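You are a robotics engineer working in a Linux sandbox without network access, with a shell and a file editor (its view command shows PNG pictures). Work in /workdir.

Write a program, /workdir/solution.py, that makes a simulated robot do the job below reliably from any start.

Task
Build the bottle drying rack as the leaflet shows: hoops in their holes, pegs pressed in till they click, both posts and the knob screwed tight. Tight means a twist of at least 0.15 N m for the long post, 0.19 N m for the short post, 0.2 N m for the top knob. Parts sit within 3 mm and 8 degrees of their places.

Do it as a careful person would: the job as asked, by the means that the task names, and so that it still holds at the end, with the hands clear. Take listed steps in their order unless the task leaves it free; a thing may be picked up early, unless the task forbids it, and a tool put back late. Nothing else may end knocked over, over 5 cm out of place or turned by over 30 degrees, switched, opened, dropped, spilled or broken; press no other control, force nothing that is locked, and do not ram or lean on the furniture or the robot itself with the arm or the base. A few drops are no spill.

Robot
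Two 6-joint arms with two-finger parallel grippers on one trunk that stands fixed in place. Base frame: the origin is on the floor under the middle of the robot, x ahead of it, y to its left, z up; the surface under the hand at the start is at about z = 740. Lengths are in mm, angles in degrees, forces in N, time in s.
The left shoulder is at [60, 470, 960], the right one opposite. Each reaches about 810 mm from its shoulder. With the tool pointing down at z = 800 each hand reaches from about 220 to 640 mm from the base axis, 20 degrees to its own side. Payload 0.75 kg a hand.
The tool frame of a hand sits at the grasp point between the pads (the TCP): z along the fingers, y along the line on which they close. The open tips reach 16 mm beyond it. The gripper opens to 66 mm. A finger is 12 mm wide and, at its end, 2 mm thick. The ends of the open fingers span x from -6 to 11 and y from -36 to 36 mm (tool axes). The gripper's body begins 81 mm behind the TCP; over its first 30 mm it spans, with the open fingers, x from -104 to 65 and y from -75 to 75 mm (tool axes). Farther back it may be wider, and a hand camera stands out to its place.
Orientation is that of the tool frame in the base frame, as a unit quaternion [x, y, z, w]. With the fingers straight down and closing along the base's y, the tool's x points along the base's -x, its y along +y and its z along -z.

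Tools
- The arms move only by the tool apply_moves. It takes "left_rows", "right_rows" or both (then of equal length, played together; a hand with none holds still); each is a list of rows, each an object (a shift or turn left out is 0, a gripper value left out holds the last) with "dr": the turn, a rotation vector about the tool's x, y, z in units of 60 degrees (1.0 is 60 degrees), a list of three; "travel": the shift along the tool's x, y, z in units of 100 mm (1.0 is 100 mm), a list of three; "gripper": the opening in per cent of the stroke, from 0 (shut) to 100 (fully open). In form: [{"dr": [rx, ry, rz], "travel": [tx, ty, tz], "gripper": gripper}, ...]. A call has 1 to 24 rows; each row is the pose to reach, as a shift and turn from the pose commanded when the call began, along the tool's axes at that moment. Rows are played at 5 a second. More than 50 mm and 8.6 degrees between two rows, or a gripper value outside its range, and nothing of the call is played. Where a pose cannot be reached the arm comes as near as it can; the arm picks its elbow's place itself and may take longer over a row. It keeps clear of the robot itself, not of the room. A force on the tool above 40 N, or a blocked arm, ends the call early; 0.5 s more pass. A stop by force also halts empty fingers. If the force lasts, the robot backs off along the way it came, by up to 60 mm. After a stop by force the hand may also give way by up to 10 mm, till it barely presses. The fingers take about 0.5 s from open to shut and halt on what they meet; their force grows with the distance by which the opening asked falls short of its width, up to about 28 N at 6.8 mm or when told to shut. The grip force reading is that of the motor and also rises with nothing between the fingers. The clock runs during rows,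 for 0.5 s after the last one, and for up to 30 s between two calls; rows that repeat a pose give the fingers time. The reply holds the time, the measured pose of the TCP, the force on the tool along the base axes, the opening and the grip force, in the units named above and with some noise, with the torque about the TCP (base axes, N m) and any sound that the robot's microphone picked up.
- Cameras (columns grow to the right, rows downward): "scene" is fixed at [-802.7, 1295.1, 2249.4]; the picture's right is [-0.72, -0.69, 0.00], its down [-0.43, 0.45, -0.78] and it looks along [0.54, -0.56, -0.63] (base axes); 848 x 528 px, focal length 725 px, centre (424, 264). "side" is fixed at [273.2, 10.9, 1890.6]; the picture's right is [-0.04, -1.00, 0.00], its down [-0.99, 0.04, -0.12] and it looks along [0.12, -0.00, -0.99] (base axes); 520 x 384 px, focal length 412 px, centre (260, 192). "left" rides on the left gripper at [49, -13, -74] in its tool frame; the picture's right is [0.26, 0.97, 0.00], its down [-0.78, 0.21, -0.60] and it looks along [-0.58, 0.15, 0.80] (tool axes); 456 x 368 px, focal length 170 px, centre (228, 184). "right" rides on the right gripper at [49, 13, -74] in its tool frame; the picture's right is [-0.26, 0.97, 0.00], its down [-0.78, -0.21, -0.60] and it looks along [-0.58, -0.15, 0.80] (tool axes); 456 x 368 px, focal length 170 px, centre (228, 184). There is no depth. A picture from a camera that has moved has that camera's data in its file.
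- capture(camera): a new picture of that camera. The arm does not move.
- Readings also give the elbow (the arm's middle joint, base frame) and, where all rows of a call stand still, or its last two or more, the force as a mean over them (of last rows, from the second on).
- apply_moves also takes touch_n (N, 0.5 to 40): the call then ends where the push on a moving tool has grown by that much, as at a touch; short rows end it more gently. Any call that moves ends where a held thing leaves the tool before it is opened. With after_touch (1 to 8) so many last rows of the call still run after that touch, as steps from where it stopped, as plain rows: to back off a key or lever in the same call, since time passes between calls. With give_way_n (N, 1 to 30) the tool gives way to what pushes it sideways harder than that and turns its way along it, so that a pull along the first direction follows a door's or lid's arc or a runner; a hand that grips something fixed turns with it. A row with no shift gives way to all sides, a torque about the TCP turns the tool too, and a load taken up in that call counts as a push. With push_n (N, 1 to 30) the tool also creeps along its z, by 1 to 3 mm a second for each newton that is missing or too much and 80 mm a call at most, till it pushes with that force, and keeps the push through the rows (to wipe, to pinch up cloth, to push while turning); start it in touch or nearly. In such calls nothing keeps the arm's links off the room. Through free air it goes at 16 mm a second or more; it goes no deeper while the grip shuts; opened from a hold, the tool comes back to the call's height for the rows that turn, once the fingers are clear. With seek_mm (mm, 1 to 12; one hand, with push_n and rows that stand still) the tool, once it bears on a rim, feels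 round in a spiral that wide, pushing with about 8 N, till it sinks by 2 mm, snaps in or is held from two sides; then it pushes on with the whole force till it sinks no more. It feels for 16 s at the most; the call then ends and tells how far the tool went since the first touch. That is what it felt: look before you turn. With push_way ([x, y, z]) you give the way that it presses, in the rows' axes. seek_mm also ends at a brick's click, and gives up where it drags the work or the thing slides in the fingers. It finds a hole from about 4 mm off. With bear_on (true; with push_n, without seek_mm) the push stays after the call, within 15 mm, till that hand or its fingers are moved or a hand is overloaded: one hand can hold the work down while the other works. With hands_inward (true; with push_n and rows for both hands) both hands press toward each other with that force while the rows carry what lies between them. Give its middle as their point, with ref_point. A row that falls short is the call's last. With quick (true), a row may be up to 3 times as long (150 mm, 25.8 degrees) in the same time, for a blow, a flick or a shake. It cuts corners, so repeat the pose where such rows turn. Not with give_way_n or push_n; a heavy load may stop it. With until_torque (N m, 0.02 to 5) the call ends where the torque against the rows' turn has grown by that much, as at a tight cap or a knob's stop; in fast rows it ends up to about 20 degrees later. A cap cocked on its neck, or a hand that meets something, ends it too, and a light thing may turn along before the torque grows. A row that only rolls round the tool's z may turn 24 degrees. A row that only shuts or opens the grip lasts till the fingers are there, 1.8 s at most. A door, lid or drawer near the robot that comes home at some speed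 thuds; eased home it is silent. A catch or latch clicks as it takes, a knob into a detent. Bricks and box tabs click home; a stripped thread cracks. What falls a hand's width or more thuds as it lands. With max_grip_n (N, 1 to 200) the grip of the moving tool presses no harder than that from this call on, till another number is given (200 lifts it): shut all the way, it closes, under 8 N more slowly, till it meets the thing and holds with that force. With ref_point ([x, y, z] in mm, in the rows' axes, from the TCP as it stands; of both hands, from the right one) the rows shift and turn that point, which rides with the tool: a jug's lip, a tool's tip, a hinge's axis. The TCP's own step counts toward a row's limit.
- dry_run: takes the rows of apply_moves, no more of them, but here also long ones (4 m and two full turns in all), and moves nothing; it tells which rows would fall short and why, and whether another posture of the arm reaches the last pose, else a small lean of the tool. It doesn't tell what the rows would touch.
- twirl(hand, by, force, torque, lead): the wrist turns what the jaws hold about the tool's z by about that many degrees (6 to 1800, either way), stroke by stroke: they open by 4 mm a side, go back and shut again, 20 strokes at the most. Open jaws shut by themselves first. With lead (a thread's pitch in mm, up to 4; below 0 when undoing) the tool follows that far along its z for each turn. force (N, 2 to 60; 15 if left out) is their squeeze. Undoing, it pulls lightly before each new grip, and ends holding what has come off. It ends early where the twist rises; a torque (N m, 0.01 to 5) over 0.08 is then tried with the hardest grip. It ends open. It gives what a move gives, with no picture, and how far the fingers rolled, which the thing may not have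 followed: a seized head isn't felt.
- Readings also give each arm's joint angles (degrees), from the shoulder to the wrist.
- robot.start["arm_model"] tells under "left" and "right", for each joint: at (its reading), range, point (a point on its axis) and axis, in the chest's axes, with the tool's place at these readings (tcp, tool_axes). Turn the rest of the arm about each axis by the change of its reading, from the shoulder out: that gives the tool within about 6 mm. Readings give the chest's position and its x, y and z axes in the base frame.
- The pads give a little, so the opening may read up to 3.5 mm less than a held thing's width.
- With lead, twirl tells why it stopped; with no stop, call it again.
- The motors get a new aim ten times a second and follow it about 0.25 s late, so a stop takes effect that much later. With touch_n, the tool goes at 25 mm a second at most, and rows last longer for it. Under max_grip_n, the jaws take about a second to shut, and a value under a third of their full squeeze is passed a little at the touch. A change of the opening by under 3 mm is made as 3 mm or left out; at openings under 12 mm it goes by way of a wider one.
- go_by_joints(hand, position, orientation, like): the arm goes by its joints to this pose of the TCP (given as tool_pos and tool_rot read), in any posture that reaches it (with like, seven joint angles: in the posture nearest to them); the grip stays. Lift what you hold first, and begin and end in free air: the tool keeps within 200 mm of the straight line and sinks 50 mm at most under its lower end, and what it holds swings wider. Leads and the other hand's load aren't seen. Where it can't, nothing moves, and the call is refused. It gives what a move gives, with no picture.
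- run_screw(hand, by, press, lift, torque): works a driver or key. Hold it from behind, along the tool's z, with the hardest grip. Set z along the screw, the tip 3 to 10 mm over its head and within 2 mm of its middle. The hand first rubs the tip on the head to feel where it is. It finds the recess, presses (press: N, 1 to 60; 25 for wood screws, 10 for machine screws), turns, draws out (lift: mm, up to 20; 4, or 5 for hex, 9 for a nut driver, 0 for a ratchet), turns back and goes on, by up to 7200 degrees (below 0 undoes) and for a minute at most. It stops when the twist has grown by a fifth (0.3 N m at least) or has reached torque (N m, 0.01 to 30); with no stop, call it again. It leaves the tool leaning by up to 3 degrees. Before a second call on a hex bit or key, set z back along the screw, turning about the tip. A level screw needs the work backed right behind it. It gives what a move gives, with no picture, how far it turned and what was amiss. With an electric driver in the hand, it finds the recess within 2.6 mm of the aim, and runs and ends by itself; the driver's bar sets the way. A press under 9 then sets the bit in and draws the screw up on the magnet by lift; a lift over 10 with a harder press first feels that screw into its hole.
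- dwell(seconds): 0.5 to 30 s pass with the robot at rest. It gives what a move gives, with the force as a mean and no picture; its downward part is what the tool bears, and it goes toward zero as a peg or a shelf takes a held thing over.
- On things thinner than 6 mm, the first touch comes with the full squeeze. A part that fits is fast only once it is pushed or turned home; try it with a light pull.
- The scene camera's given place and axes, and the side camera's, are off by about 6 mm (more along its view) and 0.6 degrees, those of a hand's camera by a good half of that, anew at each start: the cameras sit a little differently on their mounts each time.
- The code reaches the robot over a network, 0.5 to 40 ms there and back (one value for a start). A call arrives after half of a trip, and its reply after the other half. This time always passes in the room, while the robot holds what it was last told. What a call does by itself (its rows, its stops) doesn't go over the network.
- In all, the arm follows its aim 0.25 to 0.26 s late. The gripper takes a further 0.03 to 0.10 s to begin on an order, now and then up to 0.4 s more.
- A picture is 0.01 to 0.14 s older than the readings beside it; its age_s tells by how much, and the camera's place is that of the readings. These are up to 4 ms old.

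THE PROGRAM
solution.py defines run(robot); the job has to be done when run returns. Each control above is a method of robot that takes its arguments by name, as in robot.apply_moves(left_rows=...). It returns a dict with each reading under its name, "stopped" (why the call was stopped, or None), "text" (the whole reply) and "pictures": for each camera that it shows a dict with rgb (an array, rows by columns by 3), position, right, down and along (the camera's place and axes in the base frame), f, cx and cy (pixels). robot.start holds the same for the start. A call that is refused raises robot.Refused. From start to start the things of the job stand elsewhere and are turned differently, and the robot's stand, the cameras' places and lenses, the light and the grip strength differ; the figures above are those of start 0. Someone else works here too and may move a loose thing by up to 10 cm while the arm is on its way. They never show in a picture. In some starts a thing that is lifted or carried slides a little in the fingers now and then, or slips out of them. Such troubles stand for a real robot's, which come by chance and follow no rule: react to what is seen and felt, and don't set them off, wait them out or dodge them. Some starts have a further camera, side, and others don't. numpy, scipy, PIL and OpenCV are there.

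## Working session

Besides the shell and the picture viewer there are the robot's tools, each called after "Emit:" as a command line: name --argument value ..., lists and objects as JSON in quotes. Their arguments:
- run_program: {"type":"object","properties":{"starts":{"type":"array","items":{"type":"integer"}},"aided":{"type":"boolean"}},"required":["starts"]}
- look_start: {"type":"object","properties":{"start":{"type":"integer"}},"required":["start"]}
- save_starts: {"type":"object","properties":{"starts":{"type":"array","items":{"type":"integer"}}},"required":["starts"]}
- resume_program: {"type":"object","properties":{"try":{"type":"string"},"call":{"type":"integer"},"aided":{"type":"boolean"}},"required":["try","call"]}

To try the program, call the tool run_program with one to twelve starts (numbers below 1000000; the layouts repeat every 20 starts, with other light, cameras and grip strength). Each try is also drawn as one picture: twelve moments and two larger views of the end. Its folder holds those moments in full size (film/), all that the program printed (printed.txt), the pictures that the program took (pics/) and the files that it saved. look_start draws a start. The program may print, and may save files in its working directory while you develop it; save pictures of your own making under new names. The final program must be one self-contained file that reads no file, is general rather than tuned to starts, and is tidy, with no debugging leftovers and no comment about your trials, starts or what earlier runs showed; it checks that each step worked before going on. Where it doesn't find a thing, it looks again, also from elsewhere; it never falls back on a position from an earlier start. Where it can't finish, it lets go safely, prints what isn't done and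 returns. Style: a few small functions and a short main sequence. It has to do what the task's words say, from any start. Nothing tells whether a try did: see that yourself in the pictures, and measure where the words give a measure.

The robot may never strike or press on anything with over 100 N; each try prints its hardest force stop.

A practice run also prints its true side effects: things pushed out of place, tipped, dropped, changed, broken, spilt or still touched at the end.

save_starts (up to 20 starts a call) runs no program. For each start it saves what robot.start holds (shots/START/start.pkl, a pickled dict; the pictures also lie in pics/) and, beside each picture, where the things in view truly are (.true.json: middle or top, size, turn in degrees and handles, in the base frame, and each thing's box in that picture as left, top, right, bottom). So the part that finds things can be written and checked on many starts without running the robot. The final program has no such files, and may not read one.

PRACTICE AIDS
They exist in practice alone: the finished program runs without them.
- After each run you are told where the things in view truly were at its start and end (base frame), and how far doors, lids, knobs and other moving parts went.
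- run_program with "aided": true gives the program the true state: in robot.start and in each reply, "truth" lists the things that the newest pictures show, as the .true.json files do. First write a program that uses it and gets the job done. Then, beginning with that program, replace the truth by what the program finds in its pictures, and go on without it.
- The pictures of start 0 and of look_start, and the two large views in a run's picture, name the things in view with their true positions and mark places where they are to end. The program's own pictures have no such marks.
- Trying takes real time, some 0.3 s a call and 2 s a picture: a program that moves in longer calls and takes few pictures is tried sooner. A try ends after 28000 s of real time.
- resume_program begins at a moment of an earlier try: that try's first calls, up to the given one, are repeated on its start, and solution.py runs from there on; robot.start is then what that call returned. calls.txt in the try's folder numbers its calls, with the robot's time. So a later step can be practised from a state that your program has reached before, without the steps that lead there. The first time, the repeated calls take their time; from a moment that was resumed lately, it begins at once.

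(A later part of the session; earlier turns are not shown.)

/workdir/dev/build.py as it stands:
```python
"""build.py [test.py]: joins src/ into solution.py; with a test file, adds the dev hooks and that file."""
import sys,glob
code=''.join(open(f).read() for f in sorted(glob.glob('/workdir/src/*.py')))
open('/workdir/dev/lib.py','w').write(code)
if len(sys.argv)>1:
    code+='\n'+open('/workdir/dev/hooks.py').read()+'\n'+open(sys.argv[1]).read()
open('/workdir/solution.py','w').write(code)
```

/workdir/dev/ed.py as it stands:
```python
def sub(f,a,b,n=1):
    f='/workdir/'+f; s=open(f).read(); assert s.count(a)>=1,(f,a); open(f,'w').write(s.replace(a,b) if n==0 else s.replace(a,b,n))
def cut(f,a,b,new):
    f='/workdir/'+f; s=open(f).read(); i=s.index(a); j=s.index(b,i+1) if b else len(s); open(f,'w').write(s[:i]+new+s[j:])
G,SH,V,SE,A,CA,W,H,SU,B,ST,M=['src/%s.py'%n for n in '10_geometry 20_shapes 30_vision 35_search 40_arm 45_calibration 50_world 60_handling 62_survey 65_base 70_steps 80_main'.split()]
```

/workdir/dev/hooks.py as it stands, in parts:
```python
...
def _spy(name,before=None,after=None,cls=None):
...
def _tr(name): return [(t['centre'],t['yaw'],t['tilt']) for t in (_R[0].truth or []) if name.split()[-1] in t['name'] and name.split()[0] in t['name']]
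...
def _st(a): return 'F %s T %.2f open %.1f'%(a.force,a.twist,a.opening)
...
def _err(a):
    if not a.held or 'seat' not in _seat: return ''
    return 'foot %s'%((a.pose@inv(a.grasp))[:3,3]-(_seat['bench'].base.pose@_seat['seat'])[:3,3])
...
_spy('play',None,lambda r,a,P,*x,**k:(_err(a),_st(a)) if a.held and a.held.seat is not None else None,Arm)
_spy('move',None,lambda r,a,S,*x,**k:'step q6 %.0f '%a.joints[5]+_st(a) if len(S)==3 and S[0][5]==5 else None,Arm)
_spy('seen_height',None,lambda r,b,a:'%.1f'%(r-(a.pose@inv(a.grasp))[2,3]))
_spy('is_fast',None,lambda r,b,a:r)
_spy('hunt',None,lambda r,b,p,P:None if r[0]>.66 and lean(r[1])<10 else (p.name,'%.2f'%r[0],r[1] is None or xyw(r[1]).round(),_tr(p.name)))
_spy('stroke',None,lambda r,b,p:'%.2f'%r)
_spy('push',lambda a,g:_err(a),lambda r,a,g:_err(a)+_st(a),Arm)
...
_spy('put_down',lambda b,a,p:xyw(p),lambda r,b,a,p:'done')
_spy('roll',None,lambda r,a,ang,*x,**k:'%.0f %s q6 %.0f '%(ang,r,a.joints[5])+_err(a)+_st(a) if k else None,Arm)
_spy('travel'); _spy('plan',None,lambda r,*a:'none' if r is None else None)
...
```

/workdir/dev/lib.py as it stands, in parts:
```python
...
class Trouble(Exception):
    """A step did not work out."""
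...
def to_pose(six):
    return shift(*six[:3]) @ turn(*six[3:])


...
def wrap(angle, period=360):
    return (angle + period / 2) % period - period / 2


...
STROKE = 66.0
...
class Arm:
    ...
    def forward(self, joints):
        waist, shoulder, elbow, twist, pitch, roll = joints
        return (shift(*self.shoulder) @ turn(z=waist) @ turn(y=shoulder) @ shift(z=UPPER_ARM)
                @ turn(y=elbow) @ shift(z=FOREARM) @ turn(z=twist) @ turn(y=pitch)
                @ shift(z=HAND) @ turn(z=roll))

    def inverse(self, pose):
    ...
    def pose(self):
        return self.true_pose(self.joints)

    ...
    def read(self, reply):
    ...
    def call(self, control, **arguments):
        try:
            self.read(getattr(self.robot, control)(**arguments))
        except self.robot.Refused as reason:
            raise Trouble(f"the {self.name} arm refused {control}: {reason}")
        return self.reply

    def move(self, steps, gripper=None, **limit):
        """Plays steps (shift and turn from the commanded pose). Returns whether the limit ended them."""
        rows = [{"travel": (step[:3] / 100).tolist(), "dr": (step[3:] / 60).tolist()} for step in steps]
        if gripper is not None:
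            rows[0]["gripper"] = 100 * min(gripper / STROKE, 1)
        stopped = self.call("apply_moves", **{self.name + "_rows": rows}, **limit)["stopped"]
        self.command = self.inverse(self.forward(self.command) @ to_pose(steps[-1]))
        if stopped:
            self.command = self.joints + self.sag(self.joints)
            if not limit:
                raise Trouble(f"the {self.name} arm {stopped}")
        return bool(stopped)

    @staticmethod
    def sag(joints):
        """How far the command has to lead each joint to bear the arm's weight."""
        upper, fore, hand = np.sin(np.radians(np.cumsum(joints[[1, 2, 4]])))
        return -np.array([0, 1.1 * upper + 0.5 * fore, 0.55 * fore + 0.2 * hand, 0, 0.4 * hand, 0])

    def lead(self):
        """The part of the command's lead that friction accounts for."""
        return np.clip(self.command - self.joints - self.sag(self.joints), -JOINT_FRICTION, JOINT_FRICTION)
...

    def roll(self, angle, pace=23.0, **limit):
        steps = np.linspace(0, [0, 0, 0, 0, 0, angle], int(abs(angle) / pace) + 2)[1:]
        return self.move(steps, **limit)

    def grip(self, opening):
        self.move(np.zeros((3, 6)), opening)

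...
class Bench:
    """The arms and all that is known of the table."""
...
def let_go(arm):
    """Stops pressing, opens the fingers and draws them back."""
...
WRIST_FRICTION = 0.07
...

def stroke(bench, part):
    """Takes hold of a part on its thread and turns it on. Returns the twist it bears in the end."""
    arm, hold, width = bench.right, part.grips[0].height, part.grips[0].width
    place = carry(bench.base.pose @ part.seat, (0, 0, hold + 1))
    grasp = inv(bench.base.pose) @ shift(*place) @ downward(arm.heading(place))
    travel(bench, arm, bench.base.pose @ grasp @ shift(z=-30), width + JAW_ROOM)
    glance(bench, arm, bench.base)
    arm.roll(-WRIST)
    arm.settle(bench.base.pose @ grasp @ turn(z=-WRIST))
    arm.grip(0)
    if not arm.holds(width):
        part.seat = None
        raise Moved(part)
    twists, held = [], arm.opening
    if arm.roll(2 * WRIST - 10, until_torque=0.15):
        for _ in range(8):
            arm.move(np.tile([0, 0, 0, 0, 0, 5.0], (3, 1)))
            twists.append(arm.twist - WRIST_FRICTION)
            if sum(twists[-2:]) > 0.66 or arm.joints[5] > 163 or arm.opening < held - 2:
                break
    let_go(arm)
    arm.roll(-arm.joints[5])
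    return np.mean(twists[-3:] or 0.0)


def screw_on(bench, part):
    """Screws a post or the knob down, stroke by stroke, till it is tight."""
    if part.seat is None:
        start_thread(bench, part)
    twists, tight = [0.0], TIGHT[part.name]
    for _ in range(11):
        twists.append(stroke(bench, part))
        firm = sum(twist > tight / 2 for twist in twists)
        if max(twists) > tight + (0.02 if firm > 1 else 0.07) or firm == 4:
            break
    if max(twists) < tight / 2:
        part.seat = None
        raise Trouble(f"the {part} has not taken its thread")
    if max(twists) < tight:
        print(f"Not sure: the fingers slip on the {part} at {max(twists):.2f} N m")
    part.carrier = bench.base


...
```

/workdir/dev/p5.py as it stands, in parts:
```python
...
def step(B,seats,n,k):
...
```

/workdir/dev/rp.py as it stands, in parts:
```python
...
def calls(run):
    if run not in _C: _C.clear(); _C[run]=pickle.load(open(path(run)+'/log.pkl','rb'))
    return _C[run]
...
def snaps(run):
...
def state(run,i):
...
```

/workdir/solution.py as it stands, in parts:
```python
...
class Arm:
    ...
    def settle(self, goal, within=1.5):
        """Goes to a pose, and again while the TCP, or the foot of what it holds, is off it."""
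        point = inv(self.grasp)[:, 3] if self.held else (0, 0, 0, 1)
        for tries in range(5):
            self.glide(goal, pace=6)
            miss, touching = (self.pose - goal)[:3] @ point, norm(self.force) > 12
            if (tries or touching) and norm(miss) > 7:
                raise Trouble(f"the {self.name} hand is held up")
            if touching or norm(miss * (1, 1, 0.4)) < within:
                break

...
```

```bash
cd /workdir/dev; cat > e.py <<'E'
from ed import *
cut(A,'    def move(self, steps','    @staticmethod','''    def move(self, steps, gripper=None):
        """Plays steps, each a shift and a turn from the commanded pose."""
        rows = [{"travel": (step[:3] / 100).tolist(), "dr": (step[3:] / 60).tolist()} for step in steps]
        if gripper is not None:
            rows[0]["gripper"] = 100 * min(gripper / STROKE, 1)
        stopped = self.call("apply_moves", **{self.name + "_rows": rows})["stopped"]
        if stopped:
            self.command = self.joints + self.sag(self.joints)
            raise Trouble(f"the {self.name} arm {stopped}")
        self.command = self.inverse(self.forward(self.command) @ to_pose(steps[-1]))

''')
cut(A,'    def roll(self','    def grip(','''    def roll(self, angle):
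        self.move(np.linspace(0, [0, 0, 0, 0, 0, angle], int(abs(angle) / 23) + 2)[1:])

''')
sub(ST,'''def stroke(bench, part):
    """Takes hold of a part on its thread and turns it on. Returns the twist it bears in the end."""''','''def wind(arm):
    """Rolls the wrist on, by small steps once the part in the fingers resists. Returns the twist that it bears.

    It goes by whole calls, since a stop on torque rolls the wrist back and would undo the tower.
    """
    twists, width = [], arm.opening
    while arm.joints[5] < (155 if twists else 120) and arm.opening > width - 2:
        arm.roll(8 if twists else 42)
        if twists or arm.twist > 2 * WRIST_FRICTION:
            twists.append(arm.twist - WRIST_FRICTION)
        if len(twists) == 6 or sum(twists[-2:]) > 0.66:
            break
    return np.mean(sorted(twists)[-3:] or 0.0)


def stroke(bench, part):
    """Takes hold of a part on its thread and turns it on. Returns the twist that it bears."""''')
cut(ST,'    twists, held = [], arm.opening\n    if arm.roll(2','def screw_on','''    twist = wind(arm)
    let_go(arm)
    arm.roll(-arm.joints[5])
    return twist


''')
sub(ST,"for _ in range(11):\n        twists.append(stroke","for _ in range(14):\n        twists.append(stroke")
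sub('dev/hooks.py',"""_spy('move',None,lambda r,a,S,*x,**k:'step q6 %.0f '%a.joints[5]+_st(a) if len(S)==3 and S[0][5]==5 else None,Arm)\n""","")
sub('dev/hooks.py',"""_spy('roll',None,lambda r,a,ang,*x,**k:'%.0f %s q6 %.0f '%(ang,r,a.joints[5])+_err(a)+_st(a) if k else None,Arm)""","""_w=[]
_spy('roll',None,lambda r,a,ang:_w.append('%d/%.1f'%(a.twist*100,a.opening)+'s'*(ang==8)),Arm)
_spy('wind',lambda a:_w.clear(),lambda r,a:'q6 %.0f '%a.joints[5]+' '.join(_w)+' F %s'%a.force)
def _yaws():
    b=_tr('rack base'); return b and [int(wrap(t[1]-b[0][1])) for n in('long post','yellow crown','short post','blue crown','top knob') for t in _tr(n) if t[0][2]>810]""")
sub('dev/hooks.py',"_spy('stroke',None,lambda r,b,p:'%.2f'%r)","_spy('stroke',None,lambda r,b,p:'%.2f %s'%(r,_yaws()))")
E
python3 e.py; cd ..; python3 dev/build.py dev/t0.py; for s in 343 345; do n=$(grep -n "held up" runs/036_start$s/log.txt | head -1 | cut -d: -f1); sed -n "$((n-13)),$((n+16))p" runs/036_start$s/log.txt | cut -c1-170; echo; done
```

```text
 159   287   push foot [0.3 0.9 5.4]
 160   288   push -> foot [ 0.6 -0.6 -0.3]F [ 0.1 -0.5  6.6] T 0.05 open 10.9 
 164   292   glance rack base 0.90/217 d[0.7 0.1 0.3 0.1]
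 164   292   misfit -> ('hoop', np.float64(140.0), (array([-0.5,  0.3, -0.7, -0.1, -4.3, -0.2]), 'mid -3.9'), '0.82/80', [5, 0, 0]) 
 164   292  set_hoop -> ok 
 166   295   glance rack base 0.94/240 d[ 0.4 -0.6  0.2  0.1]
 168   299   glance rack base 0.90/221 d[ 0.3 -0.1  0.3  0. ]
 168   299   misfit -> ('hoop', np.float64(59.99999999999999), (array([-0. ,  0.1, -0.2,  0.3, -0.1,  1.3]), 'mid -0.1'), '0.75/83', [5, 0, 0]) 
 168   299   misfit -> ('hoop', np.float64(100.0), (array([ 0.1, -0. , -0.2, -0.5, -0.7,  1.5]), 'mid -0.5'), '0.70/84', [5, 0, 0]) 
 168   299   misfit -> ('hoop', np.float64(140.0), (array([-0.5, -0.1, -0.1, -0.2, -4.2,  0.6]), 'mid -3.8'), '0.75/64', [5, 0, 0]) 
 168   299   pinch 140.0
 170   306    glance rack base 0.88/215 d[-1.1  0.5 -0.3  0.1]
 172   308    glance rack base 0.90/436 d[-0.1  0.  -0.2  0. ]
 174   311   TROUBLE in pinch the left hand is held up
 174   311  recover 1
 209   376    other_way_round -> ('short post', 0, False, [253, 253, 80, 155, 155, 9]) 
 209   376   locate_parts -> [('short post', array([ 288., -558.,  753.,   94.,   91.]))] base [328.4 -85.5 740.   91.7   0.3] cpu6
 209   376  recover -> ok cpu7
 212   387   glance rack base 0.95/240 d[-0.3 -0.8  0.2  0.3]
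 214   391   glance rack base 0.90/220 d[-0.1 -0.3  0.3  0.1]
 214   391   misfit -> ('hoop', np.float64(59.99999999999999), (array([ 0.1,  0.1, -0.5, -0.1,  0. ,  1.3]), 'mid 0.1'), '0.73/79', [5, 0, 0]) 
 214   391   misfit -> ('hoop', np.float64(100.0), (array([ 0. ,  0.1, -0.4, -0.1, -0.4,  0.5]), 'mid -0.3'), '0.70/82', [5, 0, 0]) 
 214   391   misfit -> ('hoop', np.float64(140.0), (array([-0.4, -0.1, -0.3,  0.1, -4. ,  0.4]), 'mid -3.6'), '0.75/68', [5, 0, 0]) 
 214   391   pinch 140.0
 216   397    glance rack base 0.93/246 d[-1.1 -0.  -0.1  0.1]
 218   398    glance rack base 0.93/477 d[-0.3 -0.1 -0.   0.1]
 220   402    grip ('tips', array([814.4, 814.3]))
 228   416   glance rack base 0.93/249 d[1.6 0.6 0.  0.1]
 230   420   glance rack base 0.94/221 d[-0.2 -0.1  0.3  0. ]
 230   420   misfit -> ('hoop', np.float64(59.99999999999999), (array([ 0.1,  0.1, -0.4,  0.3,  0.1,  1.5]), 'mid 0.2'), '0.72/81', [0, 0, 0]) 

 285   479   let_go ('foot [-0.7  1.1  0.9]', 'F [ 1.  -0.9 14.2] T -0.02 open 11.2')
 286   480    play -> ('foot [-0.6  1.1  1. ]', 'F [ 0.9 -1.5  7.7] T -0.05 open 11.2') 
 288   483  press_peg -> ok 
 288   483   pick ('left', 'green peg', array([492.6, 180.8, 747. , -26.1,   0.1]), 'tilt 16', array([ 0.,  0., 95.]))
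 290   487    glance green peg 1.00/117 d[-2.9  1.3  0.7  4.9]
 292   488    glance green peg 1.00/255 d[-0.1 -0.5  0.2  3. ]
 293   490    grip ('tips', array([828. , 827.8]))
 295   493   pick -> F [ 0.1 -0.2 -2.3] T 0.03 open 11.2 
 295   493   pecks green peg
 297   497   glance rack base 0.80/289 d[ 0.3  0.2 -0.1  0.1]
 297   497   check_grip -> ('green peg 1.00/98 d[ 0.3 -1.9 -0.3  1.7]', 'slid', array([ 1.7, -0.9, -0.3]), '2') 
 299   498   glance rack base 0.78/282 d[-0.   0.2  0.1  0. ]
 299   498   check_grip -> ('green peg 0.99/96 d[ 0.1 -0.2  0.   0.4]', 'slid', array([0.2, 0. , 0. ]), '0') 
 302   502  TROUBLE in press_peg the left hand is held up
 302   502  recover 1
 308   517  recover -> ok 
 308   517   put_down [478.9 412.4 740.   -7.7  14.5]
 311   524    check_grip -> ('green peg 1.00/104 d[ 1.   0.6 -0.1  0.8]', 'slid', array([0.9, 0.7, 0.2]), '1') 
 313   527    push foot [ 53.1 453.5 -12.5]
 314   528    push -> foot [ 58.7 451.1 -16.3]F [ 2.  -0.6  7.6] T -0.04 open 11.2 
 317   532   put_down -> done 
 317   532  TROUBLE in press_peg the green peg cannot be set as it is held
 317   532  recover 2
 349   585    hunt -> ('green peg', '0.94', array([ 488.,  411.,  748., -179.,   92.]), [([527.0, 311.0, 817.0], -103.0, 0), ([511.0, 242.0, 817.0], -103.0, 0), ([564.0, 
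 351   597    other_way_round -> ('green peg', 0, False, [342, 308, 342, 222, 207, 230]) 
 355   608    other_way_round -> ('short post', 0, False, [280, 280, 84, 188, 188, 46]) 
 355   608   locate_parts -> [('green peg', array([ 488.,  411.,  748., -179.,   92.])), ('short post', array([ 485., -643.,  752.,   53.,   90.]))] base [373.7 -49.3 739
 355   608  recover -> ok cpu8
 355   608   plan -> none 
 355   608   plan -> none 
```

```bash
cd /workdir/dev; cat > x21.py <<'E'
from rp import *
for run,lo,hi in (('036_start343',171,175),('036_start345',298,304)):
    C=calls(run); j=max(k for k in snaps(run) if k<=hi-2); B,a,p=state(run,j)
    for i in range(lo,hi):
        n,k,r=C[i]
        if n=='apply_moves':
            a.read(r); print(i,len(k['left_rows']),np.array(k['left_rows'][-1]['travel'])*100,a.pose[:3,3],'q',a.joints,'F',a.force,r['text'][:0])
    print([l for l in C[hi-2][2]['text'].split('\n') if ':' not in l[:28]])
E
python3 x21.py
```

```text
171 6 [ 7.   0.5 24.2] [370.5  62.1 850.4] q [-51.7  49.4  61.3  -3.9  67.8 -53.6] F [ 0.8 -0.8  1.6] 
173 7 [-0.9  1.5 20.6] [369.1  62.  827.6] q [-51.8  51.5  62.2  -4.2  65.4 -53.8] F [-0.9 -0.3  0.9] 
174 4 [ -1.7  -2.3 -10.8] [368.1  64.3 823.7] q [-51.8  51.4  63.1  -3.9  64.6 -53.9] F [ 2.3 -2.2 -2. ] 
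["left joints allow a turn about the tool's z of: [230.0, -120.0]"]
298 6 [ 2.1  8.8 15.6] [428.4 -44.  873.5] q [-55.5  67.   25.8   0.8  69.5  -4. ] F [-3.5  5.5 -0.1] 
300 4 [ 0.9 -0.9  3.5] [430.  -46.1 870. ] q [-55.5  68.6  23.2   0.8  70.7  -4.1] F [-0.3  0.9  2. ] 
301 4 [ 2.2 -0.4 -3.7] [426.5 -42.2 867.4] q [-55.5  67.5  25.7   0.7  70.2  -4.8] F [-3.   3.7 -0.9] 
302 4 [-5.4 -0.6 -4.6] [429.3 -46.8 877.6] q [-55.5  67.5  24.1   0.6  70.3  -4.3] F [-4.5  6.8 -1.2] 
303 2 [-0. -0.  0.] [429.4 -46.8 877.7] q [-55.5  67.5  24.    0.6  70.4  -4.3] F [-4.7  6.4  0. ] 
["left joints allow a turn about the tool's z of: [180.0, -170.0]"]
```

```bash
cd /workdir; for f in runs/0[23]*_start*/log.txt; do grep -H "held up" $f | cut -c1-120; done | tail -30; ls -d runs/0[23]*_start* | wc -l; cat runs/03[2-6]*/printed.txt | sed -e 's/ in row [0-9]*//' | cut -c1-90 | grep -v "dropped" | sort | uniq -c | sort -rn | head -40
```

```text
runs/022_start46/log.txt: 475   983  TROUBLE in press_peg the left hand is held up
runs/022_start49/log.txt: 468   928  TROUBLE in press_peg the left hand is held up
runs/022_start49/log.txt: 480   954  TROUBLE in press_peg the left hand is held up
runs/022_start49/log.txt: 489   976   TROUBLE in put_down the left hand is held up
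runs/025_start213/log.txt: 256   427  TROUBLE in press_peg the left hand is held up
runs/026_start224/log.txt: 569   968      TROUBLE in stroke the right hand is held up
runs/026_start231/log.txt: 107   217  TROUBLE in set_hoop the left hand is held up
runs/030_start273/log.txt: 930  1580     TROUBLE in pick the right hand is held up
runs/034_start311/log.txt:  92   207    TROUBLE in pick the right hand is held up
runs/036_start343/log.txt: 174   311   TROUBLE in pinch the left hand is held up
runs/036_start345/log.txt: 302   502  TROUBLE in press_peg the left hand is held up
130
     28 set_hoop: no hoop is to be seen
      5 set_crown: no yellow crown is to be seen
      4 set_hoop: no hoop is to be had
      4 screw_on: the right arm stopped (right hand): the held thing left the tool; the commanded 
      2 set_hoop: the short post is not where it was seen
      2 set_hoop: the left arm stopped (left hand): the held thing left the tool; the commanded po
      2 set_crown: the yellow crown is not where it was seen
      2 press_peg: the orange peg is not where it was seen
      1 straighten_hoops: the left hand is held up
      1 set_hoop: the right hand is held up
      1 set_hoop: the rack base is not where it was seen
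      1 set_hoop: the hoop does not sit in its place
      1 set_crown: the blue crown is not where it was seen
      1 screw_on: the right arm stopped (right hand): the force on the tool passed its limit at 46
      1 screw_on: the long post has slipped out
      1 press_peg: the left hand is held up
      1 press_peg: the left arm stopped (left hand): the held thing left the tool; the commanded p
      1 press_peg: the green peg is not where it was seen
      1 press_peg: the green peg cannot be set as it is held
      1 press_peg: no orange peg is to be seen
      1 press_peg: no orange peg is to be had
      1 Not sure: the fingers slip on the top knob at 0.19 N m
      1 Not done: set_hoop failed 6 times. Not in place: [hoop, orange peg, orange peg, orange peg
      1 Not done: set_crown failed 6 times. Not in place: [yellow crown, blue crown, top knob, sho
```

```bash
cd /workdir/dev; cat > x21.py <<'E'
from rp import *
for run,hi in (('025_start213',256),('026_start224',569),('026_start231',107),('034_start311',92),('030_start273',930)):
    C=calls(run); print(run)
    class R: start=C[0][2]
    B=Bench(R)
    for i in range(hi-3,hi+1):
        n,k,r=C[i]
        if n=='apply_moves':
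            a=B.left if 'left_rows' in k else B.right
            a.read(r); print(' ',i,len(k[a.name+'_rows']),np.array(k[a.name+'_rows'][-1]['travel'])*100,a.pose[:3,3],'q',a.joints,'F',a.force,[l[-80:] for l in r['text'].split('\n') if 'reach' in l or 'meet' in l])
E
python3 x21.py
```

```text
025_start213
  254 5 [ 2.8 -1.8  7.3] [431.3 -29.1 860.5] q [-53.8  64.3  33.2   1.3  68.3  -2. ] F [-1.7  2.5 -0.6] []
  255 4 [ -6.6  -7.2 -14.3] [428.7 -33.1 861.6] q [-54.1  64.1  33.4   1.3  67.6  -2.4] F [ 3.1 -3.8 -0.6] []
  256 4 [-3.8  8.3 -4.1] [433.  -33.1 868.5] q [-53.8  64.2  32.    1.3  68.5  -2.2] F [-2.   2.6 -1.7] []
026_start224
  566 24 [-23.  -48.4 118.5] [ 337.6 -165.5  881.9] q [  20.7   51.7  116.7  110.8   93.4 -163.6] F [-3.1 -0.5  2.1] []
  567 1 [ 0.  0. -0.] [ 337.7 -165.5  881.9] q [  20.7   51.7  116.6  110.8   93.5 -163.6] F [-1.  -0.4  1.2] []
  568 24 [-21.2 -42.5  69.2] [ 402.4 -123.7  908.2] q [  46.1   40.6   65.7   -2.    73.7 -146.8] F [  1.1 -10.8   8.7] []
  569 1 [-0.  0.  0.] [ 402.4 -123.7  908.3] q [  46.1   40.6   65.7   -2.    73.7 -146.8] F [  0.9 -10.6   6.2] []
026_start231
  104 4 [1.1 2.9 8.7] [287.9 -62.9 849.2] q [-65.7  67.3  28.4  -3.2  84.7 -58. ] F [ 0.2 -0.4  1. ] []
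  105 4 [1.3 1.  1.9] [285.6 -61.9 841.8] q [-65.8  67.2  29.9  -3.4  83.5 -57.9] F [ 3.3 -5.5  0.1] []
  106 4 [-0.5 -0.2 -5.8] [284.3 -60.8 845. ] q [-65.9  67.5  28.8  -3.3  85.1 -57.9] F [-1.4  1.6 -1.2] []
  107 4 [ -6.1  -0.7 -14.5] [289.2 -62.5 853.9] q [-65.5  67.3  27.4  -3.4  85.8 -58. ] F [ 1.4 -3.6 -0.4] []
034_start311
  89 5 [ 0.2 -1.5 13.8] [561.7 -69.2 786.3] q [ 42.3  76.9  23.5 -13.2  66.  -94.2] F [-6.6 -5.4  0.7] []
  91 7 [ 6.5  6.7 18.4] [566.2 -70.9 778.9] q [ 42.   81.7  15.  -12.9  71.2 -95.4] F [-4.9 -4.7  0.9] ['w 3: joint 2 at its end (1 is at the shoulder); short by 5.0 mm and 1.0 degrees)']
  92 5 [-2.2  6.6  9.3] [565.2 -72.  775.5] q [ 42.   82.1  14.7 -12.8  71.5 -95.6] F [-4.4 -4.5  1.2] ['w 1: joint 2 at its end (1 is at the shoulder); short by 3.0 mm and 1.0 degrees)']
030_start273
  928 5 [-3.1  0.5 18.5] [ 353.3 -183.5  784.8] q [  34.1   37.9  102.9   37.    37.1 -109.1] F [-1.3 -1.7  1.4] []
  930 8 [-9.8 -5.8 26.7] [ 362.8 -174.5  772.7] q [ 36.4  39.6 102.2  34.2  31.  -99.5] F [ -6.  -17.4  22.1] []
```

```bash
cd /workdir; awk '$1>=545 && $1<=572' runs/026_start224/log.txt | cut -c1-170 | head -30; cd dev; cat > x21.py <<'E'
from rp import *
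for run,hi in (('026_start224',567),):
    C=calls(run); print(run)
    class R: start=C[0][2]
    B=Bench(R)
    for i in range(hi-8,hi+1):
        n,k,r=C[i]
        if n=='apply_moves':
            a=B.left if 'left_rows' in k else B.right
            a.read(r); print(' ',i,len(k[a.name+'_rows']),np.array(k[a.name+'_rows'][-1]['travel'])*100,np.array(k[a.name+'_rows'][-1]['dr'])*60,a.pose[:3,3],'q',a.joints,r[a.name+'_joint angles'],[l[-80:] for l in r['text'].split('\n') if 'reach' in l or 'meet' in l])
E
python3 x21.py
```

```text
 546   932       glance rack base 0.83/444 d[-0.   0.1 -0.   0.2]
 546   932       check_grip -> ('short post 0.96/134 d[ 0.1  0.  -0.   0.1]', 'slid', array([ 0. , -0.1, -0. ]), '0') 
 548   935       push foot [-0.4 -0.2 10.9]
 549   936       push -> foot [0.2 0.1 6. ]F [-0.3 -0.8  2.9] T 0.04 open 24.5 
 550   937       press -> 4 foot [0.4 0.8 5.9]F [-3.4 -4.1 10. ] T -0.02 open 24.5 
 551   939         !! ['w 8 (row 8: joint 4, 6 at its end (1 is at the shoulder); short by 7.0 mm and 9.0 degrees)'] None
 552   940         !! [' 1 (row 1: joint 4, 6 at its end (1 is at the shoulder); short by 14.0 mm and 8.0 degrees)'] None
 552   940       play -> ('foot [-0.5 -0.3  5.2]', 'F [ 2.1  1.8 -0.1] T 0.04 open 24.5') 
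 553   941         !! ['w 1 (row 1: joint 4, 6 at its end (1 is at the shoulder); short by 4.0 mm and 8.0 degrees)'] None
 553   941       play -> ('foot [-0.6 -0.3  5.2]', 'F [ 2.   1.9 -0.6] T 0.05 open 24.5') 
 554   941        seen_height -> 0.6 
 555   942        play -> ('foot [-5.2 -4.1  5.7]', 'F [ 1.9  3.5 -9.8] T 0.02 open 24.5') 
 556   942        seen_height -> -0.1 
 557   943        play -> ('foot [-4.  -4.   5.2]', 'F [-5.5 -3.8  2.1] T -0.05 open 24.6') 
 557   943       is_fast -> True 
 557   943       let_go ('foot [-4.  -4.   5.2]', 'F [-5.5 -3.8  2.1] T -0.05 open 24.6')
 558   944        play -> ('foot [-4.4 -4.   5.1]', 'F [-0.8  0.9  2.3] T 0.00 open 24.6') 
 560   947      start_thread -> ok 
 561   950          !! [" (row 9: the arm can't take that pose from this posture; short by 14.0 mm and 1.0 degrees)"] None
 563   952       glance rack base 0.91/360 d[-2.6 -4.4 -0.2  0.5]
 564   952         !! [' 1 (row 1: joint 4, 6 at its end (1 is at the shoulder); short by 2.0 mm and 16.0 degrees)'] None
 565   956         !! ['ow 13 (row 13: joint 4 at its end (1 is at the shoulder); short by 2.0 mm and 6.0 degrees)'] None
 569   968      TROUBLE in stroke the right hand is held up
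 569   968     recover 3
 571   970         !! ["1 (row 1: the arm can't take that pose from this posture; short by 0.0 mm and 3.0 degrees)"] None
026_start224
  559 3 [0. 0. 0.] [0. 0. 0.] [ 371.8 -106.9  920.6] q [  48.6   21.4  119.4  175.3   23.6 -172.6] [48.6, 10.2, 0.0, 130.6, 175.3, 23.5, -172.7] []
  560 7 [ -0.4  -1.8 -41.4] [ 0.2 -0.2  1.5] [ 350.9 -135.3  938.2] q [  48.1   13.4  126.   174.8   22.  -170.7] [48.2, 2.1, 0.0, 137.2, 174.9, 21.8, -170.9] []
  561 24 [-56.2   8.6  25.2] [ 5.4 62.4 -1.9] [ 256.1 -252.8  995.1] q [  47.7  -29.4  147.5  162.2    1.2 -156.8] [47.7, -40.7, 0.0, 158.6, 160.0, 1.1, -154.8] ["he arm can't take that pose from this posture; short by 14.0 mm and 1.0 degrees)"]
  562 5 [ 0.4  0.6 35.1] [-0.  -0.  -0.1] [ 272.5 -231.8  975.3] q [  47.7  -18.2  145.9  175.2   10.4 -169.9] [47.6, -29.5, 0.0, 157.1, 174.4, 10.3, -169.2] []
  564 7 [0. 0. 0.] [   0.    0. -150.] [ 272.3 -230.5  975.5] q [  47.7  -18.   145.8  173.8   10.4 -173.4] [47.6, -29.3, 0.0, 157.0, 172.8, 10.4, -172.5] [' joint 4, 6 at its end (1 is at the shoulder); short by 2.0 mm and 16.0 degrees)']
  565 24 [ 7.5 -0.2 47.3] [-13.9 -20.  108.9] [ 275.1 -224.8  978.4] q [ 48.  -16.4 145.9 175.   14.6 -72.9] [48.0, -27.7, 0.0, 157.1, 175.0, 14.6, -72.8] [' 13: joint 4 at its end (1 is at the shoulder); short by 2.0 mm and 6.0 degrees)']
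  566 24 [-23.  -48.4 118.5] [-56.9  17.6 -97.1] [ 337.6 -165.5  881.9] q [  20.7   51.7  116.7  110.8   93.4 -163.6] [20.7, 40.4, 0.0, 127.9, 110.7, 93.4, -163.6] []
  567 1 [ 0.  0. -0.] [ 0.  0. -0.] [ 337.7 -165.5  881.9] q [  20.7   51.7  116.6  110.8   93.5 -163.6] [20.7, 40.4, 0.0, 127.9, 110.7, 93.3, -163.6] []
```

```bash
cd /workdir/dev; cat > e.py <<'E'
from ed import *
sub(A,"if (tries or touching) and norm(miss) > 7:","if (touching or tries == 4) and norm(miss) > 7:")
E
python3 e.py; cd ..; python3 dev/build.py dev/t0.py; python3 -c "import ast;ast.parse(open('solution.py').read())"
```

```text
(no output)
```

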